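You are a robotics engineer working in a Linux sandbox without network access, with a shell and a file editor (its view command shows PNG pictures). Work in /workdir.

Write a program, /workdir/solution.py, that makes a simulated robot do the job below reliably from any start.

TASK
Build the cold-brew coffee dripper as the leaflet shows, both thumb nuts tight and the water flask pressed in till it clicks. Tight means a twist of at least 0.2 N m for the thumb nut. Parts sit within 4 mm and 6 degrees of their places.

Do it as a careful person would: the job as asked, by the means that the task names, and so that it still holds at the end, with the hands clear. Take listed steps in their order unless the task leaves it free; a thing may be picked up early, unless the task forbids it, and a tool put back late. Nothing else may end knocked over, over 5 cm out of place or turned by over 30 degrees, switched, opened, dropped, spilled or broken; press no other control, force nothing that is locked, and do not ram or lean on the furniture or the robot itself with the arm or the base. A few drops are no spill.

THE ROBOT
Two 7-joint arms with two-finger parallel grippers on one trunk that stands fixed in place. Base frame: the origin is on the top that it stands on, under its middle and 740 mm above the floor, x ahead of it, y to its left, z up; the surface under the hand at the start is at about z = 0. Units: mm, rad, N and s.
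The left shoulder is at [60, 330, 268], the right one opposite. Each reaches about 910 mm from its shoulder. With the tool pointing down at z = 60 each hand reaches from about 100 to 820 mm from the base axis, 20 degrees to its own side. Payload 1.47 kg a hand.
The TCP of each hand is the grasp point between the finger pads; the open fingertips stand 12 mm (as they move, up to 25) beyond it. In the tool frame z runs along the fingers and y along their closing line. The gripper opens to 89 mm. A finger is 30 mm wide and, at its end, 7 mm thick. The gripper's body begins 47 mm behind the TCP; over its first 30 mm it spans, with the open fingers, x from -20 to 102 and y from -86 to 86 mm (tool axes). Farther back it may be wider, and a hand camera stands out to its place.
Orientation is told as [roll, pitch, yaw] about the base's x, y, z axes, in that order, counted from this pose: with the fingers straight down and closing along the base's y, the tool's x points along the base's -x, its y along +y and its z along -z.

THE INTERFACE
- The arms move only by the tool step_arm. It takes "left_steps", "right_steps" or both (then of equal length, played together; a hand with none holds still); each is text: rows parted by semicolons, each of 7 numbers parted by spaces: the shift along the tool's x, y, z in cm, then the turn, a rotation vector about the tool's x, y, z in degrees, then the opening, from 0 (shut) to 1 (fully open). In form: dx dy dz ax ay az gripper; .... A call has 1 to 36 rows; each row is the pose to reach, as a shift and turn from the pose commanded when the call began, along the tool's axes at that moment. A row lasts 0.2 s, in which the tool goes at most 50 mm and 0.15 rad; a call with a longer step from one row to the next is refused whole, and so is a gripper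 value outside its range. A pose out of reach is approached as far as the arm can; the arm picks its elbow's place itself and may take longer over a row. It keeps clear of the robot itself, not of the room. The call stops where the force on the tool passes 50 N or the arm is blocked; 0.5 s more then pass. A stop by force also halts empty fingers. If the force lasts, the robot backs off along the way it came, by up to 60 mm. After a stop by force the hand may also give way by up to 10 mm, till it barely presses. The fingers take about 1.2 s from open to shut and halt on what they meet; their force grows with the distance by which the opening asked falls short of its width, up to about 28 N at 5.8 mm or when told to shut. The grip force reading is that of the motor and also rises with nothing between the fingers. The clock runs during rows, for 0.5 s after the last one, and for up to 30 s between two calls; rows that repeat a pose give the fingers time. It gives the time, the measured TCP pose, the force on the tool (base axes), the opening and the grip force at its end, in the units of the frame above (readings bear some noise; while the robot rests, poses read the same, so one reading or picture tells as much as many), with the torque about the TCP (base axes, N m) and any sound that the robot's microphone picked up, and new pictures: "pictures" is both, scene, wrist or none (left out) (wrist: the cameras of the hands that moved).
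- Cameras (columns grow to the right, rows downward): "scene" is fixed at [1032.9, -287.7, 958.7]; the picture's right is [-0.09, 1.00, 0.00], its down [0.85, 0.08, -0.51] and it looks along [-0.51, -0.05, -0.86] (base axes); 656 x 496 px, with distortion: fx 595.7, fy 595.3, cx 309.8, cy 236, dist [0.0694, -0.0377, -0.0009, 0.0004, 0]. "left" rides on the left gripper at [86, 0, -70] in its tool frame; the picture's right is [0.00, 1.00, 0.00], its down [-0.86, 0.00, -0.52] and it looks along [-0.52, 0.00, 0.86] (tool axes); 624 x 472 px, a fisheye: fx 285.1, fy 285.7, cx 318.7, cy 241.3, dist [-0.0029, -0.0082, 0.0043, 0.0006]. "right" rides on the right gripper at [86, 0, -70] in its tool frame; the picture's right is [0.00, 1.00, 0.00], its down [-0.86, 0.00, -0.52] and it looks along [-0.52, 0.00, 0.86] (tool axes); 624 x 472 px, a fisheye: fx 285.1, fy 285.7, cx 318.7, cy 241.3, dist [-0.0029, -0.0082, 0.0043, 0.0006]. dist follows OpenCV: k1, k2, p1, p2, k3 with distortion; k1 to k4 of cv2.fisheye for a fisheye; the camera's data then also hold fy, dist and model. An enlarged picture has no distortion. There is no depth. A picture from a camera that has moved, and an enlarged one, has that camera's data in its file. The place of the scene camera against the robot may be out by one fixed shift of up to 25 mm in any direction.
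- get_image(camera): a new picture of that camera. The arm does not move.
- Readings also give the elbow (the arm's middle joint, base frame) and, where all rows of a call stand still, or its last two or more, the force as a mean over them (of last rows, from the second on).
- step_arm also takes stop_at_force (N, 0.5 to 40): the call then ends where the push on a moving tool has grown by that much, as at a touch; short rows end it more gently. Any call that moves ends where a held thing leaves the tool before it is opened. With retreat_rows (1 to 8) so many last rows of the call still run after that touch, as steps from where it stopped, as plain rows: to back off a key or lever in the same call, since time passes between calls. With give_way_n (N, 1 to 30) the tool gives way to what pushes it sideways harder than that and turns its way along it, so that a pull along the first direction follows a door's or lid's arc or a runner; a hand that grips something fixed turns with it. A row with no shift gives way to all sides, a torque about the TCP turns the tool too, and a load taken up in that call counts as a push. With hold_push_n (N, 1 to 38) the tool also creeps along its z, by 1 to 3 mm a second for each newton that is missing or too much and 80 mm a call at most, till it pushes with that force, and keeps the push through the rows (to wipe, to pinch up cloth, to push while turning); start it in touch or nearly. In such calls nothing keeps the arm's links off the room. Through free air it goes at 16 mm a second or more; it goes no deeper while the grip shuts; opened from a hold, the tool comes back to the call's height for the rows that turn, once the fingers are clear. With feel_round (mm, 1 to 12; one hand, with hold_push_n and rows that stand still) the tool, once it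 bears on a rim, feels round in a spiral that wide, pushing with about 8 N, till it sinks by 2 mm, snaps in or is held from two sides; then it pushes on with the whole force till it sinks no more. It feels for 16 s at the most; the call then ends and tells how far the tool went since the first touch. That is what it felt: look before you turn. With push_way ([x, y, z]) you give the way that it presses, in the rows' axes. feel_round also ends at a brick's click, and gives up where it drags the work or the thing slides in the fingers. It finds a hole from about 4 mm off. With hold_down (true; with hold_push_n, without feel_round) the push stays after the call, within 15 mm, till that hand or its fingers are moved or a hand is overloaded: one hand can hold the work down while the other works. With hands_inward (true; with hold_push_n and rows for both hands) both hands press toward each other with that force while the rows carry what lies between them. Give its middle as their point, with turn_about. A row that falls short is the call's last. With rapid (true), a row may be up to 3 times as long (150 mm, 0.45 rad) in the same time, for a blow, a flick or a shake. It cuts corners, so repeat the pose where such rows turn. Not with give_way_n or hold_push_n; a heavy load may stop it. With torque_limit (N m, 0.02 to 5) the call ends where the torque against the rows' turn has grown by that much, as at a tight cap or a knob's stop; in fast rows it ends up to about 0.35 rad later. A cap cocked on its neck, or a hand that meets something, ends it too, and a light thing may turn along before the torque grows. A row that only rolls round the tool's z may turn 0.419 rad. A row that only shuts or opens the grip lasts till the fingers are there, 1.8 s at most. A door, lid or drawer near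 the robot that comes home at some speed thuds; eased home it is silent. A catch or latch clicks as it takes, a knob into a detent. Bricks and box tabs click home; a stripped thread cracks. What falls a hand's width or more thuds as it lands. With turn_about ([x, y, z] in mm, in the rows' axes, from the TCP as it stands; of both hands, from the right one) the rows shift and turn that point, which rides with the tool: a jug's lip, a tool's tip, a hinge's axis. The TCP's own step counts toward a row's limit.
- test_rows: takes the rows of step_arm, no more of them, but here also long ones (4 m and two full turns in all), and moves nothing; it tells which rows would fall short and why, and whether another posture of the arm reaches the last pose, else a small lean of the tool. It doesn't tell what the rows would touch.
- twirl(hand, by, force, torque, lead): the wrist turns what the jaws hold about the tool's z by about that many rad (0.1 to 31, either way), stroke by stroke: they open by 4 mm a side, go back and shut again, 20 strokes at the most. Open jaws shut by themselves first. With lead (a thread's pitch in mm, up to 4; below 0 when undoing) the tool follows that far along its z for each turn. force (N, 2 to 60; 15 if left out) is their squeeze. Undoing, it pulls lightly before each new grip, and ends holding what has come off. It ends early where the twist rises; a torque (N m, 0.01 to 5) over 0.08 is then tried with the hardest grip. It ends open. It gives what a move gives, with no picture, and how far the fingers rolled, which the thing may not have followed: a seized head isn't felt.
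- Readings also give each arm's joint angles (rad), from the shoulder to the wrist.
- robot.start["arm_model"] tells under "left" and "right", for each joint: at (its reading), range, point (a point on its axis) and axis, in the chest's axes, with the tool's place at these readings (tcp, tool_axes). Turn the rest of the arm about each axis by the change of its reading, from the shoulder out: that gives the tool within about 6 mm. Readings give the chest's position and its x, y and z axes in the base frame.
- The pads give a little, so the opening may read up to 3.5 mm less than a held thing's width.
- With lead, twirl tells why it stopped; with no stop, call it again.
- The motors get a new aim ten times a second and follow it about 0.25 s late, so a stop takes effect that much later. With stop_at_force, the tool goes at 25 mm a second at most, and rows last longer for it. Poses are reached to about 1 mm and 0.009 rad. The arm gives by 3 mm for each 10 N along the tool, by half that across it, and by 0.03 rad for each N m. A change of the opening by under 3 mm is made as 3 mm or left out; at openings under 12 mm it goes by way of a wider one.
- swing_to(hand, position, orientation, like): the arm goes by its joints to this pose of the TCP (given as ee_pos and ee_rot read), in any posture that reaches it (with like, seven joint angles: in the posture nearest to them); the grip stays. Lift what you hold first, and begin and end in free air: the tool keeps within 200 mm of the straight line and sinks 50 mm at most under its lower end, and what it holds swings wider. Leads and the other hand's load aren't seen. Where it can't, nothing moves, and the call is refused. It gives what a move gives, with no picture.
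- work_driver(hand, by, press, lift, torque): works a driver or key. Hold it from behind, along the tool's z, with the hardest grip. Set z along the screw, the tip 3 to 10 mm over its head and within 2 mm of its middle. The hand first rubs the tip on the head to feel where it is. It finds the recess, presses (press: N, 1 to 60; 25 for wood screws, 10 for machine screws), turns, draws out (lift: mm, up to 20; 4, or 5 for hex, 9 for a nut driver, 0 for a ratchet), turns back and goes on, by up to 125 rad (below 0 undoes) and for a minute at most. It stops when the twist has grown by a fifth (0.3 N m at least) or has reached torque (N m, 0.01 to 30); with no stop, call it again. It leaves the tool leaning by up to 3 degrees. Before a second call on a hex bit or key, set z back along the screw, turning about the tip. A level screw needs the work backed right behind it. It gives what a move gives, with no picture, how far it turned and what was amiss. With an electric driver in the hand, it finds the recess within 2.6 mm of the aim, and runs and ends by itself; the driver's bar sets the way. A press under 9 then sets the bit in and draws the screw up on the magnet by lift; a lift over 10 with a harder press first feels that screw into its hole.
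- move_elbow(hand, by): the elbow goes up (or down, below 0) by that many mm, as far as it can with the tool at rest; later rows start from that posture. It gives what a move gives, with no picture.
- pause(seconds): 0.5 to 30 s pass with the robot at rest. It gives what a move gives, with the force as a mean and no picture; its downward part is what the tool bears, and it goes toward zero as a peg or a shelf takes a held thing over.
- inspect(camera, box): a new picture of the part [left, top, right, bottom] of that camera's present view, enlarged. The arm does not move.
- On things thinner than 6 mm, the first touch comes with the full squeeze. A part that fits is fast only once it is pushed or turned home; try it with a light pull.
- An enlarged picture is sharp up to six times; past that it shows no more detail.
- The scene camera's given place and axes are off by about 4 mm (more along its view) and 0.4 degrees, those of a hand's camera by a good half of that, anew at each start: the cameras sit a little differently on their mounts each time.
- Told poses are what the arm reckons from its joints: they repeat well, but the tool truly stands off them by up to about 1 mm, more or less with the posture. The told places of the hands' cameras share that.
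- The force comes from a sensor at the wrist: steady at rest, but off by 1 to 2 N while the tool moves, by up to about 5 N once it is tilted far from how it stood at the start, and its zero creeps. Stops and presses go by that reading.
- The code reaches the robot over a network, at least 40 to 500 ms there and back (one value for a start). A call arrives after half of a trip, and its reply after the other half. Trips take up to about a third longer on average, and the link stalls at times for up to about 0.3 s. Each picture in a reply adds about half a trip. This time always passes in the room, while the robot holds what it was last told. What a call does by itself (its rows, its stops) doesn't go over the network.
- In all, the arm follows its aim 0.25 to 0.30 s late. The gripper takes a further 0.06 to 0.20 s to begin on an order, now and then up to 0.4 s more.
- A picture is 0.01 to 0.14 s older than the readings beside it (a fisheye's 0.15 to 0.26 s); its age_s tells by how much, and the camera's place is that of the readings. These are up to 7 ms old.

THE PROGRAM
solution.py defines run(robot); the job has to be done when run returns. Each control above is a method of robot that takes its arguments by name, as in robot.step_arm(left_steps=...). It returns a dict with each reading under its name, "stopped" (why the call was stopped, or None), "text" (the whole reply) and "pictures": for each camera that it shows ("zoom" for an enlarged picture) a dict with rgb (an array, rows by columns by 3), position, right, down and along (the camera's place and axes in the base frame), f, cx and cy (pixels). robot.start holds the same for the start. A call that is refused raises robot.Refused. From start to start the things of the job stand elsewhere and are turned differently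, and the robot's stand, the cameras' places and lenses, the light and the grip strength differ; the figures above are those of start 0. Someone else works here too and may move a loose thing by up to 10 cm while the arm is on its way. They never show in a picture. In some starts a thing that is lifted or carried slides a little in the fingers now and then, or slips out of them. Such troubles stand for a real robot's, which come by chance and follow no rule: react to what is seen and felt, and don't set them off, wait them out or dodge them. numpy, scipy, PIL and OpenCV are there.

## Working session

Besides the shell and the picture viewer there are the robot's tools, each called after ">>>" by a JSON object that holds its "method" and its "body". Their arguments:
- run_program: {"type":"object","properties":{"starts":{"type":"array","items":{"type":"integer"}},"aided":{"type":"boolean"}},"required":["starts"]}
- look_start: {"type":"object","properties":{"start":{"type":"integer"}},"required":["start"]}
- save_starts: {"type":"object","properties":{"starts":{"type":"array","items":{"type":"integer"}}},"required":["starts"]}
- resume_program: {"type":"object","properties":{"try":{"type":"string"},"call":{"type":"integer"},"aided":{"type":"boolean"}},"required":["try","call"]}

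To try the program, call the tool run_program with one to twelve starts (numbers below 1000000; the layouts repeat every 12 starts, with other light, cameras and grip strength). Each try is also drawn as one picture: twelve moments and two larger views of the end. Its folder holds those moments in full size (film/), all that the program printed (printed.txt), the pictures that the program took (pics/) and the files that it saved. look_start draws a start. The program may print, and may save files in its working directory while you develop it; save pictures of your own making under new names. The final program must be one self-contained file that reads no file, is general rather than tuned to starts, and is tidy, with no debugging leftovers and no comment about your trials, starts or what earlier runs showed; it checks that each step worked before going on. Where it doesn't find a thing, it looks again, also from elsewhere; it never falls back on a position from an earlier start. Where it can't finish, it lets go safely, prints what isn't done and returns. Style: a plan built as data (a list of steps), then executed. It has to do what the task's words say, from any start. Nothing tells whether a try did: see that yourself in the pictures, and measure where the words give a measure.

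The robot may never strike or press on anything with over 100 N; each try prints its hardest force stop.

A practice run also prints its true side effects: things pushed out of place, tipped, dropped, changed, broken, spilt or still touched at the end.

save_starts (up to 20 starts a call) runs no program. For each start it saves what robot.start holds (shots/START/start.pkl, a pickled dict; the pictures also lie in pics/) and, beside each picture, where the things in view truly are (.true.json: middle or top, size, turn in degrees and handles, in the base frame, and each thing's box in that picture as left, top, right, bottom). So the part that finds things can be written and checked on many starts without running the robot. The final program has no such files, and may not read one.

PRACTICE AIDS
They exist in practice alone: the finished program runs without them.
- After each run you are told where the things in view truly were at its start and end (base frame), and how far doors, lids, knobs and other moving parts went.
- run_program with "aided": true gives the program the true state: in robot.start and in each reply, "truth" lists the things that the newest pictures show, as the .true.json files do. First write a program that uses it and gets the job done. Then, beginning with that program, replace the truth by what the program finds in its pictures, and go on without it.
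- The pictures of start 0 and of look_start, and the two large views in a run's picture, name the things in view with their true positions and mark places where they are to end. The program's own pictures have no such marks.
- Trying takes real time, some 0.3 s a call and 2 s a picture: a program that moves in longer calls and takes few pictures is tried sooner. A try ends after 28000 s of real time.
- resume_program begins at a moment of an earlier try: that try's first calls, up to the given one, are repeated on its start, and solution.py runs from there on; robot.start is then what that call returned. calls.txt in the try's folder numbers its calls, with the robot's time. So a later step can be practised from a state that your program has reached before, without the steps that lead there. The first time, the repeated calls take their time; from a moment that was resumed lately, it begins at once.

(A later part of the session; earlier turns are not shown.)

View /workdir/runs/043_start165/film.png

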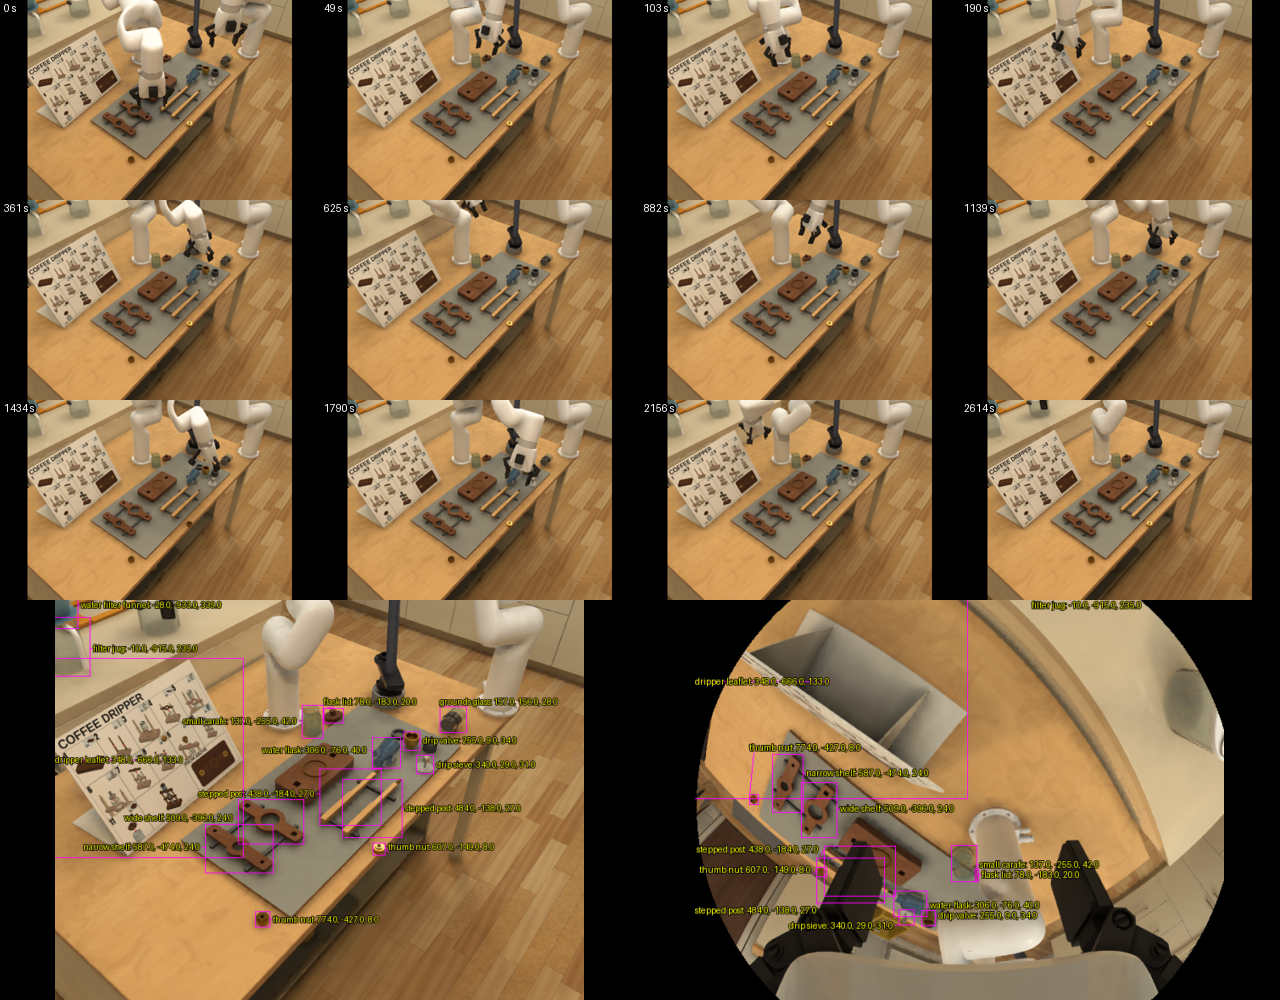

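```bash
cd /workdir && sed -n '/^SURE = /,/^# -* handling/p' /tmp/new_final.py
```

```text
SURE = 0.5          # share of a part's edges that agree where it truly is
CERTAIN = 0.65      # share that another thing doesn't reach
LIKELY = 0.33       # merit of a match that is worth a closer look
PLAYS = (1.2, 3, 7, 3, 3, 7, 7)                 # how far (mm) a thing is taken to be off, fit after fit
TIPS = (0, 0.3, -0.3, 0.6, -0.6, 0.9, -0.9)     # how far (rad) a part is taken to have tipped between the pads


def with_axis_across(grip, kind):
    """A grip as flat pads leave it: the part's axis midway between them, a flat side on each."""
    middle = Z * np.mean(kind.grip[:2])
    axes = turn_onto(grip[:3, 2], unit(grip[:3, 2] * [1, 0, 1])) @ grip[:3, :3]
    if kind.folds == 4:
        axes = axes @ spin(2, -wrap(4 * np.arctan2(axes[1, 0], axes[1, 1])) / 4)
    return frame(to_world(grip, middle) * [1, 0, 1] - axes @ middle, axes)


def grip_belief(arm, play, tip):
    """Where a held part may be, if it has tipped (rad) about the closing line and can have slid by play (mm)."""
    kind, closing = arm.held.kind, unit(arm.grip[1, :3] * [1, 1, 0])
    pivot = frame(Z * np.mean(kind.grip[:2]), np.array([np.cross(closing, Z), closing, Z]).T)
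    return Belief(arm.held.pose @ pivot @ frame(axes=spin(1, tip)) @ inverse(pivot), (play, 0.5, play),
                  (0.012, play / 30, play / 30 if kind.folds == 2 else 0.012), pivot)


def loose_belief(kind, pose, play, rise):
    """Where a part at rest may be, if it can be off by play sideways and by rise upwards (mm)."""
    return Belief(pose, (play, play, rise), (rise / 30, rise / 30, play / 30), frame(kind.shape.middle, pose[:3, :3].T))


def flat_belief(pose, play):
    return Belief(pose, (play, play, 1), (0.003, 0.003, play / 150))


def yaw_of(direction):
    return np.arctan2(direction[1], direction[0])


def levelled(pose):
    return frame(pose[:3, 3], spin(2, yaw_of(pose[:3, 0])))


def leaning_through(pose, hole, clearance=1.0):
    """A post's pose, leant no more than it takes for the post to pass through a hole."""
    hole = to_local(pose, hole)
    excess = max(0, 1 - clearance / (np.hypot(*hole[:2]) + 1e-9))
    return pose @ frame(axes=turn_onto(Z, hole * [excess, excess, 1]))


def distinctness(kind, pose, views):
    """How well a part's edges show in some views: less for glass, and for a nut from the side of its collar."""
    facing = [max(0, pose[:3, 2] @ unit(pose[:3, 3] - view.eye)) for view in views if kind is NUT]
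    return kind.clarity / (1 + 0.2 * np.mean(facing or 0))


def around(body, margin):
    """Points that enclose a body with a margin."""
    skin = body.shape.skin(body.shape.reach / 8)
    return to_world(body.pose, skin + margin * unit(skin - body.shape.middle))


class Scout:
    """Keeps track of things that are near where they are thought to be."""

    def __init__(self, rig):
        self.rig, self.planner, self.bodies, self.one = rig, rig.planner, rig.planner.bodies, rig.planner.one

    def dripper(self):
        return [body for body in self.bodies if body.home is not None]

    def blinds(self, *ignored):
        return as_blinds([body for body in self.bodies if body not in ignored and body.kind not in (TABLE, BOARD)])

    def aim(self, arm, point, distance, rise, bearing, ignored=()):
        """Aims an empty hand's camera at a point, from a direction in degrees; tells whether it could."""
        self.rig.withdraw(arm, FULL_GAP)
        joints = self.planner.vantage(arm, point, distance, np.radians(rise), np.radians(bearing), ignored)
        if joints is None:
            return False
        try:
            self.rig.swing(arm, joints)
        except NoWay:
            return False
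        return True

    def lookout(self, point, distance, rise, bearing, ignored=()):
        """Aims the camera of whichever empty hand can at a point; gives that arm, or None."""
        for arm in self.rig.arms.values():
            if arm.held or not arm.calibrated and self.planner.vantage(
                    arm, point, distance, np.radians(rise), np.radians(bearing), ignored) is None:
                continue
            self.prepare(arm)
            if self.aim(arm, point, distance, rise, bearing, ignored):
                return arm
        return None

    def calibrate(self, arm, play):
        """Finds how a hand's camera truly sits, from views of the plinth, which may be off by play (mm)."""
        plinth, views = self.one(PLINTH), []
        for rise, bearing in ((80, 180), (55, 225), (55, 135), (55, 45), (55, -45)):
            if self.aim(arm, plinth.middle, max(290, self.height() + 120), rise, bearing, self.dripper()):
                views.append(self.rig.close_up(arm.side, around(plinth, play)))
        belief, correction = flat_belief(plinth.pose, play), Belief(np.eye(4), 3, 0.007)
        agreement = fit([(plinth.shape, belief)], views, self.blinds(plinth), (2 * play, 7, 5, 3, 2, 1.2, 0.8, 0.6),
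                        [0.3] * len(views), correction)
        if agreement < CERTAIN:
            raise Astray(plinth, "isn't where it seemed")
        self.rig.corrections[arm.side] = self.rig.corrections[arm.side] @ correction.pose
        self.move_dripper(belief.pose)
        arm.calibrated = True

    def tune(self, camera, views):
        """Takes the tone of the board as a camera's grey."""
        grid = list(itertools.product(range(-360, 361, 15), range(-160, 161, 15), [BOARD_TOP]))
        points = to_world(self.one(BOARD).pose, grid)
        samples = [view.sample(tones(view, 0.8), view.project(points[view.shows(points)])) for view in views]
        self.rig.greys[camera] = np.median(np.vstack(samples), 0)
        for view in views:
            view.grey = self.rig.greys[camera]
        colour_map.cache_clear()

    def prepare(self, arm):
        if not arm.calibrated:
            self.calibrate(arm, 2)
            self.tune(arm.side, [self.rig.picture(arm.side)])

    def height(self):
        return max(to_world(part.pose, part.shape.corners)[:, 2].max() for part in self.dripper())

    def move_dripper(self, pose):
        for part in self.dripper():
            part.pose = levelled(pose) @ part.home

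    def measure(self, body, views, poses, plays):
        """How well a part agrees with the views, and where, when it is fitted from the best of some first poses."""
        finds = []
        for k, start in enumerate(poses):
            def items(play):
                return [(body.shape, loose_belief(body.kind, start, play, play if len(views) > 1 else 0.8))]

            agreement, (pose,) = best_fit(items, views, self.blinds(body), (3,) if k else plays)
            doubt = unrest(body.kind, pose, self.planner.things(body)) * (len(views) > 1) + 0.03 * bool(k)
            finds.append((agreement / distinctness(body.kind, pose, views) - doubt, pose))
        return max(finds, key=merit_of)

    def track(self, view, body):
        """Measures a part that isn't held; tells whether it was seen."""
        poses = [body.pose, *(look_alikes(POST, body.pose) if body.kind is POST else ())]
        merit, pose = self.measure(body, [view], poses, PLAYS)
        if merit > SURE:
            body.pose = pose
        return merit > SURE

    def track_held(self, view, arm):
        """Measures how a part lies in the hand; tells whether it was seen."""
        body, finds = arm.held, []
        for tip in TIPS:
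            agreement, (pose,) = best_fit(lambda play: [(body.shape, grip_belief(arm, play, tip))], [view],
                                          self.blinds(body), (3, 7) if tip else (0.3, *PLAYS, 12, 12, 12))
            finds.append((agreement / body.kind.clarity - 0.08 * bool(tip), pose))
            if finds[-1][0] > 0.75:
                break
        merit, pose = max(finds, key=merit_of)
        if merit > SURE:
            arm.hold(body, pose)
        return merit > SURE

    def track_dripper(self, views, near, plays=PLAYS):
        """Measures the dripper near a point: it may sway as a whole, and each part in its play."""
        parts = self.dripper()

        def items(play):
            motion = Belief(np.eye(4), play, play / 250, frame(near))
            return [(part.shape, Belief(part.pose, *(np.multiply(own, min(1, play)) for own in part.kind.play),
                                        rides_on=motion)) for part in parts]

        agreement, poses = best_fit(items, views, self.blinds(*parts), plays)
        if agreement > SURE:
            for part, pose in zip(parts, poses):
                part.pose = pose
            for post, shelf in itertools.product(parts, parts):
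                if post.kind is POST and shelf.kind is NARROW_SHELF:
                    post.pose = leaning_through(post.pose, to_world(shelf.pose, post.home[:3, 3] * X))
        return agreement > SURE

    def close_views(self, body):
        """Enlarged views of a part from unlike sides."""
        middle, views = body.middle, []
        facing = np.degrees(yaw_of(SHOULDER["right"] - middle))
        for rise, bearing in ((50, 55), (50, -55), (50, 180), (85, 0)):
            arm = self.lookout(middle, 170 + body.shape.reach, rise, facing + bearing, [body])
            if arm:
                views.append(self.rig.close_up(arm.side, around(body, 18)))
                if angle_between(views[0].eye - middle, views[-1].eye - middle) > 0.6:
                    break
        return views

    def examine(self, body):
        """Looks closely whether a loose part is about where it seems, and puts its pose right; gives the views."""
        for _ in range(2):
            views, middle = self.close_views(body), body.middle
            merit, pose = self.measure(body, views, [body.pose, *look_alikes(body.kind, body.pose)], (3,))
            if merit < 0.82:
                other = recognise(body.kind, views, middle, [known for known in self.bodies if known is not body])[1]
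                if other is not None:
                    merit, pose = max((merit, pose), self.measure(body, views, [other], (3,)), key=merit_of)
            if merit > SURE:
                body.pose = pose
            if np.linalg.norm(body.middle - middle) < 15:
                break
        return views if merit > CERTAIN else []


class Searcher(Scout):
    """Finds things whose place isn't known."""

    def find_plinth(self, views, known, spots):
        poll = Poll(views, self.one(BOARD).pose, (480, 280), [], heights=(25, 45))
        merit, pose = max([(0, None), *(recognise(PLINTH, views, spot, known)
                                        for spot in [*spots, *poll.spots(PLINTH, known, 3)])], key=merit_of)
        return pose if merit > SURE else None

    def overview(self):
        """Finds the board, the leaflet and the plinth from high above."""
        for control in (self.rig.withdraw, self.rig.park):
            for side in SIDES[::-1]:
                control(self.rig.arms[side])
        arm, scene, fresh = self.rig.arms["right"], self.rig.picture("scene"), []
        for reach, bearings in ((420, (-45, 5, 55)), (620, (65, 25, -15))):
            fresh += [self.rig.picture(arm.side) for bearing in bearings
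                      if self.aim(arm, SHOULDER[arm.side] * [1, 1, 0] + reach * heading(np.radians(bearing)),
                                  520, 75, bearing + 180)]
            poll = Poll([scene, *fresh], frame((400, 0, 0)), (600, 950), [], 12, np.arange(BOARD_TOP, 300, 36))
            self.bodies[1:] = [Body(BOARD, poll.sheet(BOARD)[1])]
            self.tune("scene", [scene])
            self.tune(arm.side, fresh)
            merit, pose = poll.sheet(LEAFLET)
            self.bodies.append(Body(LEAFLET, pose))
            pose = self.find_plinth(fresh, self.bodies, [])
            if merit > 0.4 and pose is not None:
                self.bodies.append(Body(PLINTH, pose, np.eye(4)))
                return
        raise Setback("the board, the plinth and the leaflet weren't all found")

    def tour(self, stations, distance=320):
        """Wide views of (point, rise, bearing) stations."""
        arms = (self.lookout(point, distance, rise, bearing, self.bodies) for point, rise, bearing in stations)
        return [self.rig.picture(arm.side) for arm in arms if arm]

    def rounds(self):
        """Stations from which the whole board shows, and others that show it and the table round it differently."""
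        board = self.one(BOARD).pose
        yaw = np.degrees(yaw_of(board[:3, 0]))
        return [[(to_world(board, (u, v, 20)), rise, yaw + bearing) for v, rise, bearing in sides for u in spots]
                for spots, sides in (((-280, -90, 100, 290), ((-70, 80, 90), (70, 55, -90), (0, 55, 90))),
                                     ((-330, -110, 110, 330), ((-170, 60, 0), (170, 60, 180), (0, 45, 45))),
                                     ((-420, -140, 140, 420), ((-230, 80, -90), (230, 80, 90), (0, 70, -135))))]

    def settle_board(self, views):
        """Puts the board, the table and the leaflet right, and adds the board's fixtures."""
        for body in (self.one(BOARD), self.one(LEAFLET)):
            belief = flat_belief(body.pose, 15)
            fit([(body.shape, belief)], views, self.blinds(body), (30, 20, 12, 8, 5, 3))
            body.pose = levelled(belief.pose)
        pose = self.one(TABLE).pose = self.one(BOARD).pose
        pose[2, 3] = self.one(PLINTH).pose[2, 3] - BOARD_TOP
        self.bodies.append(Body(FIXTURES, max(
            (pose, pose @ frame(axes=spin(2, np.pi))),
            key=lambda pose: fit([(FIXTURES.shape, flat_belief(pose, 1))], views, self.blinds(), (3, 2, 1.5)))))

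    def confirm(self, kind, poses):
        """Adds a part at the first of the poses where a close look shows one; tells whether it did."""
        for pose in poses:
            body, found = Body(kind, pose), False
            self.bodies.append(body)
            try:
                found = self.examine(body)
            finally:
                if not found:
                    self.bodies.remove(body)
            if found:
                return True
        return False

    def gather(self, kinds, views, poll, doubt=0):
        """Adds the parts of these kinds that show in the views; gives the kinds that don't.

        With more doubt, more and poorer matches are looked at.
        """
        missing = []
        for kind in kinds:
            finds = []
            for spot in poll.spots(kind, self.bodies, 5 + 2 * doubt):
                finds.append(recognise(kind, views, spot, self.bodies))
                if finds[-1][0] > 0.9 * kind.clarity:
                    break
            finds.sort(key=merit_of, reverse=True)
            if not self.confirm(kind, [pose for merit, pose in finds[:3 + doubt] if merit > LIKELY / (1 + doubt)]):
                missing.append(kind)
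        return missing

    def search(self, kinds, views):
        """Tours the table round after round till parts of all these kinds are found."""
        for doubt, stations in enumerate(self.rounds()):
            views = views + self.tour(stations)
            if not any(body.kind is FIXTURES for body in self.bodies):
                self.settle_board(views)
            poll = Poll(views, self.one(BOARD).pose, (560, 380), [self.one(LEAFLET)])
            kinds = self.gather(kinds, views, poll, doubt)
            if not kinds:
                return
        raise Lost("can't find the " + ", the ".join(kind.name for kind in kinds))

    def survey(self, kinds):
        """Finds all that stands on the table."""
        self.bodies[:] = [Body(TABLE, frame())]
        with self.planner.shunning(HAZE, frame()):
            self.overview()
        self.planner.shunned[1:] = [Body(BEYOND, self.one(BOARD).pose)]
        with self.planner.shunning(CROWD, self.one(BOARD).pose):
            self.calibrate(self.rig.arms["right"], 6)
            self.search(kinds, [])

    def seek(self, kind, poses, near):
        """Finds a part that has gone astray: at one of some poses, else near a point, else anywhere."""
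        with self.planner.shunning(CROWD, self.one(BOARD).pose):
            if not self.confirm(kind, poses):
                views = self.tour([(near * [1, 1, 0] + 20 * Z, 55, bearing) for bearing in (45, 135, 225, 315)])
                poll = Poll(views, frame(near * [1, 1, 0]), (150, 150), [self.one(LEAFLET)],
                            heights=np.arange(10, self.height() + 50, 16))
                if self.gather([kind], views, poll):
                    self.search([kind], views)

    def seek_dripper(self):
        """Finds the dripper again, which may have been moved."""
        plinth, height = self.one(PLINTH), self.height()
        with self.planner.shunning(HAZE, frame(Z * (height - HAZE.shape.box[1, 2]))):
            views = self.tour([(plinth.middle, 60, bearing) for bearing in (45, 135, 225, 315)], height + 220)
        pose = self.find_plinth(views, [body for body in self.bodies if body.home is None], [plinth.middle])
        if pose is None:
            raise Lost("can't find the plinth")
        self.move_dripper(pose @ frame(axes=spin(2, np.pi * (pose[:3, 0] @ plinth.pose[:3, 0] < 0))))
        self.calibrate(next(arm for arm in self.rig.arms.values() if not arm.held), 4)


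# ---------------------------------------------------------------- handling
```

```bash
cd /workdir; sed -n '/^# -* finding things/,/^# -* the arms and hands as models/p' /tmp/new_final.py; grep -n "^POST" -A4 /tmp/new_final.py
```

```text
# ---------------------------------------------------------------- finding things

USUAL_GREY = np.array([0.155, -0.02, 4.45])     # warmth, redness and brightness of the parts board
COLOURS = {                                     # their ranges against the board's, and how softly these end
    "grey": [((-0.25, 0.17), (-0.12, 0.12), (-1, 0.7))],
    "paper": [((-0.08, 0.16), (-0.08, 0.1), (0.1, 2))],
    "beech": [((0.32, 0.62), (-0.07, 0.06), (-0.7, 2))],
    "walnut": [((0.26, 0.9), (0.075, 1), (-3, 0))],
    "brass": [((0.56, 9), (-9, 0.02), (-3, 2)), ((0.05, 9), (-9, -0.03), (0.55, 2))],
    "green": [((-0.12, 0.42), (-0.3, -0.04), (-0.6, 0.3))],
    "blue": [((-9, -0.09), (-1, 0.03), (-1, 0.4)), ((-9, 0.1), (-0.06, -0.015), (-0.8, -0.25))],
    "coffee": [((0.03, 0.4), (0.03, 0.4), (-1.5, -0.5))],
    "steel": [((-0.15, 0.1), (-0.05, 0.08), (0, 2))],
}
COLOUR_SOFTNESS = (0.02, 0.012, 0.05)


def tones(view, sigma):
    """Warmth, redness and brightness of each pixel."""
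    logs = np.log(np.maximum(np.exp(view.smooth(sigma)) - 16, 1))
    return logs @ np.float32([[0.55, 0.83, 1 / 3], [0.28, -1.38, 1 / 3], [-0.83, 0.55, 1 / 3]])


def colour_map(view, colour):
    """How well each pixel has a colour, from 0 to 1."""
    tone = tones(view, 0.8 if view.model else 1.4) - np.float32(USUAL_GREY if colour == "grey" else view.grey)
    likeness = np.max([np.prod([np.clip(0.5 + np.minimum(tone[..., k] - low, high - tone[..., k]) / (2 * soft), 0, 1)
                                for k, ((low, high), soft) in enumerate(zip(box, COLOUR_SOFTNESS))], 0)
                       for box in COLOURS[colour]], 0)
    if colour == "steel":
        scale = view.focal[0] / np.linalg.norm(view.eye - [*view.eye[:2] / 2, 0])
        level = tone[..., 2] * 100 + 128
        usual = cv2.medianBlur(np.clip(level, 0, 255).astype(np.uint8), min(int(25 * scale), 100) * 2 + 1)
        likeness *= np.clip((level - usual - 5) / 6, 0, 1)
        likeness = cv2.morphologyEx(likeness, cv2.MORPH_CLOSE, np.ones((int(4 * scale) + 1,) * 2))
    return likeness.astype(np.float32)


def sharpness(view, points):
    """How much a view tells about places: it falls with the size of a pixel there."""
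    return 1 / (0.8 + np.linalg.norm(points - view.eye, axis=-1) / view.focal[0]) ** 2


class Poll:
    """A grid of places over the table, and where they show in the views."""

    def __init__(self, views, area, reach, known, step=7.0, heights=(10, 25, 42, 60)):
        self.step, self.heights = step, heights
        lines = [np.arange(-half, half + 1, step) for half in reach]
        self.places = to_world(area, np.stack(np.meshgrid(*lines, heights, indexing="ij"), -1))
        self.ballots = []
        for view in views:
            seen = view.shows(self.places.reshape(-1, 3), as_blinds(known)).reshape(self.places.shape[:-1])
            self.ballots.append((view, view.project(self.places[seen]), seen, sharpness(view, self.places[seen])))

    def votes(self, colour, alike=()):
        """The weight of the views that show a colour at each place, and of all that show no alike body there."""
        votes, voters = np.zeros((2, *self.places.shape[:-1]))
        for view, pixels, seen, weights in self.ballots:
            weights = weights * (1 - view.sample(view.cover(alike), pixels))
            votes[seen] += weights * view.sample(colour_map(view, colour), pixels)
            voters[seen] += weights
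        return votes, voters

    def sheet(self, kind):
        """The merit and the pose of the best match of a thing's big face."""
        corner, along, across = SHEETS[kind]
        votes, voters = self.votes(kind.colour)
        votes = (2 * votes - 0.8 * voters) / (voters + 0.05)
        u, v = np.meshgrid(*(np.arange(-45, side + 45, 7) / side for side in np.linalg.norm([along, across], axis=1)))
        points = corner + u.reshape(-1, 1) * along + v.reshape(-1, 1) * across
        inside = (np.maximum(np.abs(u - 0.5), np.abs(v - 0.5)) < 0.5).ravel()
        weights = np.where(inside, 1 / inside.sum(), -0.6 / (~inside).sum()) * (points[:, 2] > 0)
        levels = np.argmin(np.abs(points[:, 2:] - self.heights), 1)
        half, best = int((kind.shape.reach + 70) / self.step), (-np.inf, None)
        for axes in spin(2, np.radians(np.arange(0, 360 / kind.folds, 3))):
            cells = np.round(points @ axes[:2].T / self.step).astype(int) + half
            stencil = np.zeros((2 * half + 1, 2 * half + 1, len(self.heights)))
            np.add.at(stencil, (*cells.T, levels), weights)
            merits = sum(cv2.filter2D(votes[..., k], -1, stencil[..., k], borderType=cv2.BORDER_CONSTANT)
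                         for k in set(levels))
            if merits.max() > best[0]:
                best = merits.max(), frame(self.places[..., 0, :].reshape(-1, 3)[np.argmax(merits)] * [1, 1, 0], axes)
        return best

    def spots(self, kind, known, count):
        """The places with most of a kind's colour that no known body accounts for."""
        votes, voters = self.votes(kind.colour, [body for body in known if body.kind.colour in (kind.colour, "paper")])
        votes = (votes / (voters + 0.15)) ** 2
        size = np.sort(kind.shape.box[1] - kind.shape.box[0])[1] / self.step
        taken = gaps(self.places, [body for body in known if body.kind.colour != "grey"], 9) < 7
        near, far = (ndimage.gaussian_filter(votes * ~taken, (size * s, size * s, 0)) for s in (0.3, 1.0))
        votes = near - 0.8 * far
        peaks = votes == ndimage.maximum_filter(votes, (int(size) + 3, int(size) + 3, 7))
        order = np.argsort(-votes[peaks])[:count]
        return [place for place, vote in zip(self.places[peaks][order], votes[peaks][order])
                if vote > 0.12 * votes.max()]


class Patch:
    """The edges, sorted by direction, and the colour that a view shows on a plane that faces it."""

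    def __init__(self, view, kind, middle, cell, known):
        along = unit(middle - view.eye)
        self.camera = frame(view.eye, turn_onto(Z, along))
        self.zoom = np.linalg.norm(middle - view.eye) / cell
        self.half = int(kind.shape.reach * 1.25 / cell) + 16
        steps = np.arange(-self.half, self.half + 1) * cell
        plane = middle + steps[:, None, None] * self.camera[:3, 1] + steps[:, None] * self.camera[:3, 0]
        pixels = view.project(plane)
        density = view.focal[0] / self.zoom
        tone = view.sample(view.smooth(max(0.7, round(density) / 2)), pixels)
        front = (view.eye + (plane - view.eye) * (1 - min(kind.shape.reach, 40) / cell / self.zoom)).reshape(-1, 3)
        seen = view.shows(front, as_blinds(known)).reshape(plane.shape[:-1])
        down, right = np.gradient(tone, axis=(0, 1))
        slopes = np.array([np.linalg.norm(right * np.cos(a) + down * np.sin(a), axis=2)
                           for a in np.arange(8) * np.pi / 8])
        least = 1.2 * EDGE_SLOPE * min(density, 1.3)
        edges = slopes ** 2 / (slopes ** 2 + least ** 2) * (slopes / (slopes.max(0) + 1e-6)) ** 4
        edges = ndimage.gaussian_filter(edges, (0, 0.7, 0.7))
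        self.edges = ((edges - 0.8 * ndimage.gaussian_filter(edges, (0, 4, 4))) * seen).ravel()
        self.colour = np.where(seen, view.sample(colour_map(view, kind.colour), pixels), 0.4).ravel()
        core = slice(self.half // 2, -self.half // 2)
        self.weight = sharpness(view, middle) * seen[core, core].mean()

    def cells(self, points):
        p = to_local(self.camera, points)
        return p[:, :2] / np.maximum(p[:, 2:], 1) * self.zoom

    def index(self, cells, limit):
        cells = np.clip(np.round(cells), -limit, limit).astype(int)
        return cells[:, 1] * (2 * self.half + 1) + cells[:, 0]

    def scores(self, kind, pose, shifts):
        """How well a part at pose, moved by each of the shifts, matches."""
        eye = unit(to_local(pose, self.camera[:3, 3]) - kind.shape.centroid)
        bearing = np.arctan2(eye[1], eye[0])
        if not kind.folds:
            pose, bearing = pose @ frame(axes=spin(2, bearing)), 0
        grain = 0.2 if kind.folds else 0.07
        points, tangents, skin = sketch(kind, round(bearing / grain) * grain, round(np.arcsin(eye[2]) / grain) * grain)
        middle = to_world(pose, kind.shape.centroid)
        moves = self.index(self.cells(middle + shifts), 14)[:, None] + len(self.colour) // 2
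        cells = self.cells(to_world(pose, points))
        run = self.cells(to_world(pose, points + tangents)) - cells
        bins = np.round(np.arctan2(run[:, 0], -run[:, 1]) / np.pi * 8).astype(int) % 8
        edges = self.edges[moves + self.index(cells, self.half - 14) + bins * len(self.colour)].mean(1)
        colour = self.colour[moves + self.index(self.cells(to_world(pose, skin)), self.half - 14)].mean(1)
        return self.weight * (edges + 0.3 * colour)


@functools.cache
def sketch(kind, bearing, rise):
    """A few of a kind's edges as seen from one direction, and a few points within it."""
    shape = kind.shape
    points, tangents = shape.edges(shape.centroid + heading(bearing, rise) * (250 + 3 * shape.reach), shape.reach / 20)
    some = np.linspace(0, len(points) - 1, 100).astype(int)
    skin = shape.skin(shape.reach / 8)
    skin = skin[np.random.default_rng(0).integers(len(skin), size=50)]
    return points[some], tangents[some], skin + 0.1 * (shape.centroid - skin)


@functools.cache
def attitudes(kind):
    """The ways in which a thing may be turned where it lies."""
    if not kind.folds:
        k = np.arange(300)
        return np.array([turn_onto(Z, heading(a, b)) for a, b in zip(k * 2.39996, np.arcsin(1 - k / 149.5))])
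    pitches = np.radians([90, 78, 102, 66, 114] if kind is POST else [0])
    yaws = np.radians(np.arange(0, 180 if kind.folds == 2 else 360, 4))
    return np.array([spin(2, yaw) @ spin(1, pitch) for yaw in yaws for pitch in pitches])


def best_views(views, middle, known, count):
    """The sharpest views of a place that see it from unlike sides."""
    views = [view for view in views if view.shows(middle[None] + [0, 0, 15], as_blinds(known))[0]]
    merits = np.array([sharpness(view, middle) for view in views])
    chosen = []
    while len(chosen) < min(count, len(views)):
        chosen.append(views[np.argmax(merits)])
        merits *= [min(1, angle_between(view.eye - middle, chosen[-1].eye - middle) / 0.7) for view in views]
    return chosen


def guesses(kind, views, middle, known, count):
    """The unlike poses near a place at which a kind matches the views best."""
    step, turns = max(2.5, kind.shape.reach / 25), attitudes(kind)
    steps = np.arange(-4, 5) * step
    shifts = np.array(list(itertools.product(steps, steps, steps[1:-1] if kind.grip else [0])))
    for _ in range(5):
        patches = [Patch(view, kind, middle, step / 2, known) for view in views]
        poses = [frame(middle - axes @ kind.shape.centroid, axes) for axes in turns]
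        scores = np.array([sum(patch.scores(kind, pose, shifts) for patch in patches) for pose in poses])
        shift = shifts[np.argmax(scores.max(0))]
        if np.abs(shift).max() < 3.5 * step:
            break
        middle = middle + shift
    merits, found = scores.max(1), []
    for _ in range(count):
        best = np.argmax(merits)
        found.append(shifted(poses[best], shifts[np.argmax(scores[best])]))
        axis = 0 if kind.folds in (1, 2) else 2
        merits[angle_between(turns[:, :, axis], turns[best, :, axis]) < 0.45] = -np.inf
    return found


def colour_share(kind, pose, views, known):
    """How much of a part has its colour in the views."""
    skin = to_world(pose, sketch(kind, 0, 0)[2])
    samples = [view.sample(colour_map(view, kind.colour), view.project(skin[view.shows(skin, as_blinds(known))]))
               for view in views]
    return np.concatenate([[0], *samples]).mean()


def look_alikes(kind, pose):
    """Poses with much the same outline: a post that is slid along itself, a round part that is turned end for end."""
    if kind is POST:
        return [pose @ frame(Z * slide) for slide in range(-105, 106, 15) if slide]
    pivots = [] if kind.folds else [np.mean(kind.grip[:2]), kind.shape.middle[2]]
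    return [pose @ frame(2 * pivot * Z, spin(0, np.pi)) for pivot in pivots]


def unrest(kind, pose, known):
    """What speaks against a pose at which a part floats, or sinks into something."""
    gap = gaps(to_world(pose, kind.shape.skin(kind.shape.reach / 8)), known).min()
    return 0.04 * max(0, abs(gap) - 1.5) + 0.08 * max(0, -3 - gap)


def recognise(kind, views, middle, known):
    """The merit and the pose of the best match of a kind near a place."""
    standing = [body for body in known if body.kind not in (BOARD, TABLE)]
    if not kind.grip:
        middle = np.array([*middle[:2], kind.shape.centroid[2] + BOARD_TOP])
    views, size = best_views(views, middle, standing, 4), max(1, kind.shape.reach / 60)

    def refined(pose):
        belief = Belief(pose, (10, 10, 10 if kind.grip else 1), (0.2 if kind.grip else 0.003,) * 2 + (0.2,),
                        frame(kind.shape.middle))
        agreement = fit([(kind.shape, belief)], views, as_blinds(standing), (4 * size, 2.5 * size, 1.5 * size, 1.5))
        return (agreement + 0.4 * colour_share(kind, belief.pose, views, standing)
                - (unrest(kind, belief.pose, known) if kind.grip else 0), belief.pose)

    if not views:
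        return 0.0, None
    best = max(map(refined, guesses(kind, views, middle, standing, 1 if kind.folds else 3)), key=merit_of)
    return max([best, *map(refined, look_alikes(kind, best[1]))], key=merit_of)


def merit_of(find):
    return find[0]


# ---------------------------------------------------------------- the arms and hands as models
368:POST = Kind("post", Shape(block(16, 16, 0, 0, 0, 122), block(12, 12, 0, 0, 122, 222),
369-                          Lathe([(0, 222), (3.7, 222), (3.7, 245), (2.7, 246), (0, 246)], plain=(1, 2))),
370-            "beech", 4, (62, 121, 16), (-45, -55, -65, -90, 75, 90), (0.3, (0.006, 0.006, 0.02)), False)
371-WIDE_SHELF = Kind("wide shelf", Shape(Slab([shelf_outline(190, 34, 8.5, 37), circle(23.3),
372-                                            rectangle(13, 13, SPAN), rectangle(13, 13, -SPAN)], 0.3, 10)),
--
2579:POSTS = ("first post", "second post")
2580-PLAN = [
2581-    Survey((NARROW_SHELF, WIDE_SHELF, POST, POST, FLASK, LID, GLASS, CARAFE, VALVE, NUT, NUT, SIEVE)),
2582-    Fit("first post", POST, ("plinth",), (SPAN, 0, 8), entry=26, gate=26),
2583-    Fit("second post", POST, ("plinth",), (-SPAN, 0, 8), entry=26, gate=26),
```

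```bash
cd /workdir && grep -n "gather post\|=====\|gather grounds\|gather carafe" runs/043_start165/log.txt | cut -c1-260; ls runs/043_start165; ls runs/043_start165/pics | grep -v zoom | grep png | head -40 | tr '\n' ' '; echo; for s in 160 164; do echo == $s; grep -v "^   \[" runs/043_start$s/log.txt | cut -c1-190 | head -22; done; grep -n "LOG.views" src/*
```

```text
1:===== find the parts
55:gather post ((0.57), ([ 253., -335.,   17.])) ((0.5), ([ 106., -190.,   36.])) ((-0.33), ([ 444., -529.,   49.])) ((-0.37), ([110.,   9.,  42.])) ((-0.8), ([ 644., -233.,   26.]))
71:gather post ((0.57), ([ 253., -335.,   17.])) ((0.5), ([ 106., -190.,   36.])) ((-0.33), ([ 444., -529.,   49.])) ((-0.37), ([110.,   9.,  42.])) ((-0.8), ([ 644., -233.,   26.]))
97:gather grounds glass ((0.32), ([155., 160.,  24.])) ((-0.32), ([ 955., -308.,   33.])) ((-0.6), ([ 895., -325.,   71.])) ((-3.5), ([ 596., -480.,    6.]))
98:gather carafe ((0.74), ([ 136., -254.,   42.]))
141:gather post ((0.91), ([ 483., -139.,   28.])) ((0.75), ([ 537., -118.,   18.])) ((0.67), ([ 620., -201.,   19.])) ((0.59), ([146.,  57.,  14.]))
148:gather post ((0.75), ([ 537., -118.,   18.])) ((0.68), ([107.,  14.,  21.])) ((0.67), ([ 612., -192.,   17.])) ((0.64), ([-13., -68.,  16.])) ((0.64), ([ 237., -320.,   15.])) ((0.59), ([146.,  57.,  14.])) ((0.58), ([94.,  4., 18.]))
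173:gather grounds glass ((0.43), ([ 850., -143.,   46.])) ((0.32), ([ 964., -231.,   42.])) ((-0.4), ([153., 159.,  22.])) ((-2.29), ([ 540., -530.,   13.])) ((-2.54), ([ 590., -475.,   15.]))
227:gather post ((0.73), ([ 684., -473.,    8.])) ((0.7), ([112.,  27.,  11.])) ((0.68), ([ 199., -280.,   17.])) ((0.66), ([108.,  15.,  21.])) ((0.64), ([ 237., -320.,   15.])) ((0.59), ([ 644., -225.,   18.])) ((0.59), ([ 662., -243.,   18.])) ((0.45), ([ 1
256:gather grounds glass ((0.59), ([155., 158.,  26.])) ((0.25), ([ 857., -118.,   40.])) ((-0.1), ([ 423., -341.,   68.])) ((-0.91), ([ 522., -393.,   32.])) ((-1.15), ([ 554., -348.,   31.])) ((-1.93), ([ 631., -420.,   16.])) ((-2.54), ([ 590., -475.,   15.
263:===== find the parts
316:gather post ((0.63), ([146.,  54.,  19.])) ((0.63), ([93.,  1., 20.])) ((0.52), ([ 195., -277.,   16.])) ((0.51), ([ 201., -282.,   16.])) ((-0.58), ([110.,   9.,  43.]))
339:gather post ((0.63), ([146.,  54.,  19.])) ((0.63), ([93.,  1., 20.])) ((0.52), ([ 195., -277.,   16.])) ((0.51), ([ 201., -282.,   16.])) ((-0.58), ([110.,   9.,  43.]))
373:gather grounds glass ((0.35), ([141., 175.,  27.])) ((0.3), ([ 442., -366.,   69.])) ((0.29), ([603., -83.,  42.])) ((-2.65), ([ 587., -474.,   10.]))
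389:gather carafe ((0.71), ([ 136., -254.,   41.])) ((0.17), ([116., 187.,  26.])) ((-0.85), ([ 377., -496.,   21.])) ((-2.18), ([  55., -247.,    5.])) ((-2.64), ([ 639., -601.,   11.]))
432:gather post ((1.02), ([ 484., -138.,   26.])) ((0.58), ([142.,  53.,  12.])) ((0.57), ([135.,  47.,  12.])) ((0.52), ([234., 153.,  31.]))
439:gather post ((0.64), ([106.,  14.,  19.])) ((0.58), ([142.,  53.,  12.])) ((0.57), ([135.,  47.,  12.])) ((0.56), ([ 212., -295.,    4.])) ((0.55), ([ 532., -113.,   17.])) ((0.52), ([234., 153.,  31.])) ((-0.35), ([109.,  12.,  38.]))
483:gather post ((0.7), ([ 190., -272.,   16.])) ((0.68), ([146.,  58.,   7.])) ((0.66), ([ 588., -167.,   15.])) ((0.65), ([ 588., -165.,   14.])) ((0.6), ([93.,  6.,  6.])) ((0.56), ([ 212., -295.,    4.])) ((0.06), ([146.,  41.,  53.])) ((-0.2), ([120.,  23
514:===== find the parts
568:gather post ((1.12), ([ 484., -138.,   26.])) ((0.53), ([ 258., -340.,   15.])) ((0.47), ([ 200., -282.,   16.])) ((-0.3), ([ 476., -563.,   45.])) ((-0.75), ([109.,   8.,  41.]))
573:gather post ((0.53), ([ 258., -340.,   15.])) ((0.47), ([176.,  95.,  52.])) ((0.47), ([ 200., -282.,   16.])) ((-0.3), ([ 476., -563.,   45.])) ((-0.75), ([109.,   8.,  41.]))
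599:gather grounds glass ((0.58), ([155., 156.,  25.])) ((-1.33), ([ 986., -263.,   18.])) ((-1.45), ([ 458., -439.,   19.])) ((-3.75), ([ 597., -479.,    3.]))
615:gather carafe ((0.83), ([ 137., -256.,   40.]))
660:gather post ((0.8), ([ 535., -117.,   17.])) ((0.65), ([176.,  85.,  18.])) ((0.62), ([112.,  27.,   7.])) ((0.62), ([112.,  27.,   7.])) ((0.59), ([ 561., -143.,   16.])) ((0.58), ([ 207., -290.,   14.])) ((0.54), ([ 753., -403.,    6.]))
708:gather post ((0.73), ([ 662., -496.,    7.])) ((0.67), ([174.,  82.,  18.])) ((0.66), ([ 200., -282.,   16.])) ((0.63), ([121.,  33.,  12.])) ((0.62), ([138.,  49.,  12.])) ((0.62), ([497., -79.,  15.])) ((0.6), ([ 556., -139.,   18.])) ((0.58), ([ 207., -
calls.txt
film
film.png
fits.pkl
log.txt
pics
printed.txt
solution.py
views.pkl
000_left.png 000_right.png 000_scene.png 009_scene.png 016_right.png 020_right.png 023_right.png 046_right.png 049_right.png 053_right.png 057_right.png 061_right.png 064_right.png 068_right.png 072_right.png 075_right.png 079_right.png 082_right.png 094_right.png 1002_right.png 1008_right.png 1012_right.png 1048_right.png 1051_right.png 1054_right.png 1057_right.png 1061_right.png 1064_right.png 1068_right.png 1076_right.png 1082_right.png 1085_right.png 1088_right.png 1091_right.png 205_right.png 208_right.png 211_right.png 215_right.png 219_right.png 222_right.png 
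== 160
===== find the parts
sheets 0.80 ('parts board', ([ 388., -230.,    0.]), 135) ('leaflet', ([ 388., -722.,    0.]), 126)
plinth 0.71 [[  -0.71   -0.71   -0.    326.77]  [   0.71   -0.71    0.   -241.48]  [  -0.      0.      1.     12.89]  [   0.      0.      0.      1.  ]]
  fit#0 calibrate plinth | 0.36 p6 [-0.8 -0.5 -0.8] [-0.1 -0.  -0.1]
cal [-1.54 -0.48  0.68 -0.    0.    0.  ] [ 327.72 -241.69   12.08]
SETBACK the plinth isn't where it seemed 
===== find the parts
sheets 0.81 ('parts board', ([ 388., -230.,    0.]), 135) ('leaflet', ([ 388., -722.,    0.]), 126)
plinth 0.69 [[  -0.71   -0.71   -0.    326.55]  [   0.71   -0.71    0.   -241.69]  [  -0.     -0.      1.     12.92]  [   0.      0.      0.      1.  ]]
  fit#1 calibrate plinth | 0.36 p6 [-0.8 -1.  -0.7] [-0.2 -0.  -0.2]
cal [-1.69 -0.18  0.61 -0.    0.    0.  ] [ 327.8  -241.57   12.21]
SETBACK the plinth isn't where it seemed 
===== find the parts
sheets 0.79 ('parts board', ([ 388., -230.,    0.]), 135) ('leaflet', ([ 388., -722.,    0.]), 126)
plinth 1.04 [[  -0.71   -0.71   -0.    352.89]  [   0.71   -0.71    0.   -268.41]  [  -0.     -0.      1.     13.4 ]  [   0.      0.      0.      1.  ]]
  fit#2 calibrate plinth | 0.92 p6 [-1.  -1.1 -1.3] [-0.1 -0.   0.1]
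cal [-2.03 -0.51  1.28 -0.    0.   -0.  ] [ 354.38 -268.31   12.07]
parts board [ 396.98 -225.76    0.49] 134.96
leaflet [ 399.27 -713.35    2.22] 122.95
gather narrow shelf ((1.14), ([ 588., -474.,   25.])) ((0.41), ([113., -85.,  19.]))
  fit#3 examine narrow shelf | 0.95 p3 [-0.4  0.3  0.2] [-0.2 -0.4  0.1]
gather wide shelf ((1.03), ([ 510., -396.,   24.])) ((0.27), ([112., -92.,  15.]))
== 164
===== find the parts
sheets 0.79 ('parts board', ([ 400., -242.,    0.]), 135) ('leaflet', ([ 352., -662.,    0.]), 147)
plinth 0.60 [[  -0.71   -0.71   -0.    328.38]  [   0.71   -0.71    0.   -248.51]  [  -0.     -0.      1.     11.68]  [   0.      0.      0.      1.  ]]
  fit#0 calibrate plinth | 0.30 p6 [-0.1 -4.1 -0.5] [-0.   0.   0.1]
cal [-1.28  0.59  5.84 -0.    0.01  0.  ] [ 331.34 -245.64   11.14]
SETBACK the plinth isn't where it seemed 
===== find the parts
sheets 0.81 ('parts board', ([ 400., -242.,    0.]), 135) ('leaflet', ([ 352., -662.,    0.]), 147)
plinth 0.91 [[  -0.71   -0.71   -0.    351.35]  [   0.71   -0.71    0.   -271.27]  [  -0.     -0.      1.     13.78]  [   0.      0.      0.      1.  ]]
  fit#1 calibrate plinth | 0.91 p6 [-0.8 -4.  -1.7] [-0.   0.1  0.1]
cal [-1.15  1.    5.87 -0.    0.01  0.  ] [ 354.74 -268.96   12.05]
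parts board [ 397.19 -226.27    0.55] 134.98
leaflet [ 366.91 -653.75    4.24] 143.71
gather narrow shelf ((1.14), ([ 588., -474.,   26.])) ((0.41), ([212.,  97.,  20.]))
  fit#2 examine narrow shelf | 0.95 p3 [-0.6 -0.3 -0.8] [-1.1 -0.5 -0.2]
gather wide shelf ((1.04), ([ 510., -396.,   24.])) ((0.03), ([208., 105.,  13.]))
  fit#3 examine wide shelf | 0.94 p3 [-0.4  0.1  1.1] [-0.2  0.2 -0.1]
gather post ((1.13), ([ 440., -184.,   28.]))
  fit#4 examine post | 0.92 p3 [-0.1 -0.2 -0.7] [-2.1  2.3 -0. ]
   alikes [0.92 0.23 0.26 0.37 0.44 0.54 0.59 0.7  0.72 0.64 0.53 0.52 0.42 0.27 0.29]
gather post ((1.15), ([ 487., -138.,   27.]))
  fit#5 examine post | 0.93 p3 [-0.5  0.2  0.1] [0.1 0.4 0.1]
src/70_scout.py:238:            LOG.views("over", [scene, *fresh])  #DEV
src/70_scout.py:298:        LOG.views("tour", views)  #DEV
```

```bash
cd /workdir && cat dev/fv.py | head -50; sed -n '/^class View/,/^class Belief/p' /tmp/new_final.py | head -120; sed -n 228,305p src/70_scout.py | grep -n DEV; ls dev | tr '\n' ' '; ls runs/*/views.pkl | wc -l; du -sh runs
```

```text
"""fv.py run cols idx... : overlay logged fits"""
from sv import *
BYNAME={k.name:k for k in globals().values() if isinstance(k,Kind)}
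def mkview(w,arms=None):
    pic=dict(rgb=cv2.imdecode(w['png'],1),f=w['f'][0],fy=w['f'][1],cx=w['c'][0],cy=w['c'][1],model=w['model'],dist=w['dist'])
    blinds=[(b.shape,b.pose,3.0) for b in ROBOT]
    for s,(pose,q,gap) in (w.get('arms') or arms).items():
        blinds.append((hand(gap).shape,pose,1.2) if np.linalg.norm(pose[:3,3]-w['camera'][:3,3])<130 else (Shape(Balls(*whole_arm(s,q))),np.eye(4),15.))
    v=View(pic,w['camera'],blinds,w['grey']); v.cam=w.get('cam'); return v
def rundir(run): return glob.glob(f'/workdir/runs/{run}*')[0] if 'start' not in run else f'/workdir/runs/{run}'
def getfit(run,i,F={}):
    if run not in F: F[run]=L(rundir(run)+'/fits.pkl')
    e=F[run][i]
    return e,[mkview(w,e['arms']) for w in e['views']]
def overlay(v,items,spacing=2.5):
    im=np.clip(v.rgb*1.3,0,255).astype('u1')
    for k,(s,p) in enumerate(items):
        pts,_=visible_edges(s,p,v,[(a,b,.5) for j,(a,b) in enumerate(items) if j!=k],spacing)
        for u in v.project(to_world(p,pts)): cv2.circle(im,tuple(int(round(a*16)) for a in u),14,[(255,0,0),(0,255,0),(0,255,255),(255,0,255)][k%4],-1,cv2.LINE_AA,4)
    return im
if __name__=='__main__':
    ims=[]; run=sys.argv[1]
    for i in sys.argv[3:]:
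        if ':' in i: run,i=i.split(':')
        e,vs=getfit(run,int(i))
        for v in vs[:2]:
            im=overlay(v,[(BYNAME[n].shape,p) for n,p,*_ in e['items']])
            cv2.putText(im,f"{i} {e['tag']} "+' '.join('%.2f'%a for a in e['ag']),(4,20),0,.7,(255,255,0),2,cv2.LINE_AA); ims.append(im)
    tile(ims,int(sys.argv[2]),size=min(624,1800//int(sys.argv[2])))
class View:
    """A picture with the pose of its camera (axes: right, down, along).

    Blinds are (shape, pose, margin) of what stood in the way; grey is the tone of the parts board in this camera.
    """

    def __init__(self, picture, camera, blinds=(), grey=None):
        self.rgb, self.camera, self.blinds, self.grey = picture["rgb"], camera, list(blinds), grey
        self.focal = np.array([picture["f"], picture.get("fy", picture["f"])])
        self.centre = np.array([picture["cx"], picture["cy"]])
        self.model, self.dist = picture.get("model"), picture.get("dist")

    @property
    def eye(self):
        return self.camera[:3, 3]

    def project(self, points):
        p = to_local(self.camera, points)
        off, depth = np.hypot(p[..., 0], p[..., 1]) + 1e-9, np.maximum(p[..., 2], 1e-3)
        if self.model == "fisheye":
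            angle = np.arctan2(off, p[..., 2])
            scale = angle * np.polyval([*self.dist[::-1], 1], np.minimum(angle, 1.4) ** 2) / off
        elif self.model:
            scale = np.polyval([self.dist[1], self.dist[0], 1], np.minimum(off / depth, 1) ** 2) / depth
        else:
            scale = 1 / depth
        return p[..., :2] * scale[..., None] * self.focal + self.centre

    def contains(self, pixels, border=3):
        size = np.array(self.rgb.shape[1::-1])
        inside = np.all((pixels > border) & (pixels < size - 1 - border), -1)
        if self.model == "fisheye":
            inside &= np.linalg.norm(pixels - self.centre, axis=-1) < 300 - border
        return inside

    def shows(self, points, others=()):
        """Which points lie in the picture, covered neither by the hand nor by other bodies."""
        seen = self.contains(self.project(points))
        for shape, pose, margin in [*self.blinds, *others]:
            if seen.any():
                seen[seen] = ~shape.hides(to_local(pose, points[seen]), to_local(pose, self.eye), margin)
        return seen

    def sample(self, image, pixels):
        flat = np.clip(pixels, -9, 9999).reshape(-1, 2).astype(np.float32)
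        rows = np.resize(flat, (len(flat) // 1000 + 1, 1000, 2))
        values = cv2.remap(image, rows, None, cv2.INTER_LINEAR, borderMode=cv2.BORDER_REPLICATE)
        return values.reshape(-1, *image.shape[2:])[:len(flat)].reshape(pixels.shape[:-1] + image.shape[2:])

    def smooth(self, sigma):
        return cv2.GaussianBlur(cv2.LUT(self.rgb, TONES), (0, 0), sigma)

    def cover(self, bodies):
        """A map of the pixels that the hulls of some bodies take."""
        mask = np.zeros(self.rgb.shape[:2], np.uint8)
        for body in bodies:
            pixels = self.project(to_world(body.pose, body.shape.skin(body.shape.reach / 8)))
            cv2.fillConvexPoly(mask, cv2.convexHull(np.clip(pixels, -2e3, 2e3).astype(np.int32)), 1)
        return cv2.dilate(mask, np.ones((5, 5)))

    def match_edges(self, points, tangents, reach):
        """Looks for an edge across each model edge, within reach (mm).

        Gives the direction in space in which each point would have to move, how far (mm),
        the size of a pixel there (mm) and how distinct the edge is (0 to 1).
        """
        rays = unit(points - self.eye)
        normals = unit(np.cross(tangents, rays))
        pixels = self.project(points)
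        ahead = unit(self.project(points + 0.1 * tangents) - pixels)
        across = np.stack([-ahead[:, 1], ahead[:, 0]], 1)
        gain = np.sum((self.project(points + 0.1 * normals) - pixels) * across, 1) / 0.1
        gain = np.where(np.abs(gain) < 1e-3, 1e-3, gain)
        span = max(2.5, reach * np.median(np.abs(gain)))
        stride = max(0.5, span / 14)
        steps = np.arange(-np.ceil(span / stride) - 3, np.ceil(span / stride) + 4) * stride
        image = self.smooth(0.8 if stride < 1 else 1.4 if stride < 2 else 2.4)
        grid = pixels[:, None] + steps[None, :, None] * across[:, None]
        strips = [self.sample(image, grid + k * max(1.5, stride) * ahead[:, None]) for k in (-2, -1, 0, 1, 2)]
        slopes = np.diff(np.mean(strips, 0), axis=1)
        slopes = np.linalg.norm(slopes[:, 1:] + slopes[:, :-1], axis=2) / (2 * stride) * max(1, stride)
        inner, offsets = slopes[:, 1:-1], steps[2:-2]
        peak = (inner >= slopes[:, :-2]) & (inner > slopes[:, 2:])
        distinct = inner ** 2 / (inner ** 2 + EDGE_SLOPE ** 2)
        best = np.argmax(peak * distinct * inner ** 0.25 * np.exp(-(offsets / span) ** 2), 1)
        row = np.arange(len(points))
        left, mid, right = (slopes[row, best + k] for k in range(3))
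        found = offsets[best] + stride * np.clip((left - right) / (2 * (left + right - 2 * mid) - 1e-9), -0.5, 0.5)
        usable = peak[row, best] & (np.abs(np.sum(tangents * rays, 1)) < 0.97)
        return normals, found / gain, 1 / np.abs(gain), distinct[row, best] * usable


def visible_edges(shape, pose, view, others, spacing):
    points, tangents = shape.edges(to_local(pose, view.eye), spacing)
    seen = view.shows(to_world(pose, points), others)
    return points[seen], tangents[seen]


def as_blinds(bodies):
    return [(body.shape, body.pose, 1.0) for body in bodies]


class Belief:
11:            LOG.views("over", [scene, *fresh])  #DEV
18:            LOG.say("sheets", merit, *[(b.kind.name, b.pose[:3, 3], round(np.degrees(yaw_of(b.pose[:3, 0])))) for b in self.bodies[1:]])  #DEV
44:            LOG.say(body.kind.name, belief.pose[:3, 3], np.degrees(np.arctan2(belief.pose[1, 0], belief.pose[0, 0])))  #DEV
71:        LOG.views("tour", views)  #DEV
base.py cal0r.pkl cal7.pkl col.pkl col.py e1.py e2.py e3.py e4.py e5.py e6.py e7.py e8.py e9.py fake.py final_038.py fv.py grid.py keep.pkl kin.py leaf.py lib0.py log.py m1.py m2.py m3.py m4.py m5.py m6.py meas.py mkref.py mont.py only_survey.py p1.py probe1.py probe_rd.py probe_swing.py probe_swing2.py probe_swing3.py probe_text.py probe_tw.py probe_world.py quick.py rec.pkl ref.pkl ref.py refdata.py solution_026.py solution_029.py solution_030.py solution_031.py solution_033.py solution_037.py solution_043.py src_033 st1.py st2.py st3.py st4.py stuck.pkl sub.py survey0.py sv.py t1.py t10.py t11.py t12.py t13.py t14.py t15.py t15b.sh t16.py t17.py t18.py t19.py t2.py t20.py t21.py t22.py t23.py t24.py t25.py t26.py t27.py t28.py t29.py t3.py t4.py t40.py t41.py t42.py t43.py t44.py t45.py t46.py t47.py t48.py t49.py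 t5.py t50.py t51.py t52.py t53.py t6.py t60.py t61.py t62.py t63.py t64.py t65.py t66.py t67.py t68.py t69.py t7.py t70.py t71.py t72.py t73.py t74.py t75.py t8.py t9.py v.py x1.py x_swing.py x_swing2.py 112
13G	runs
```

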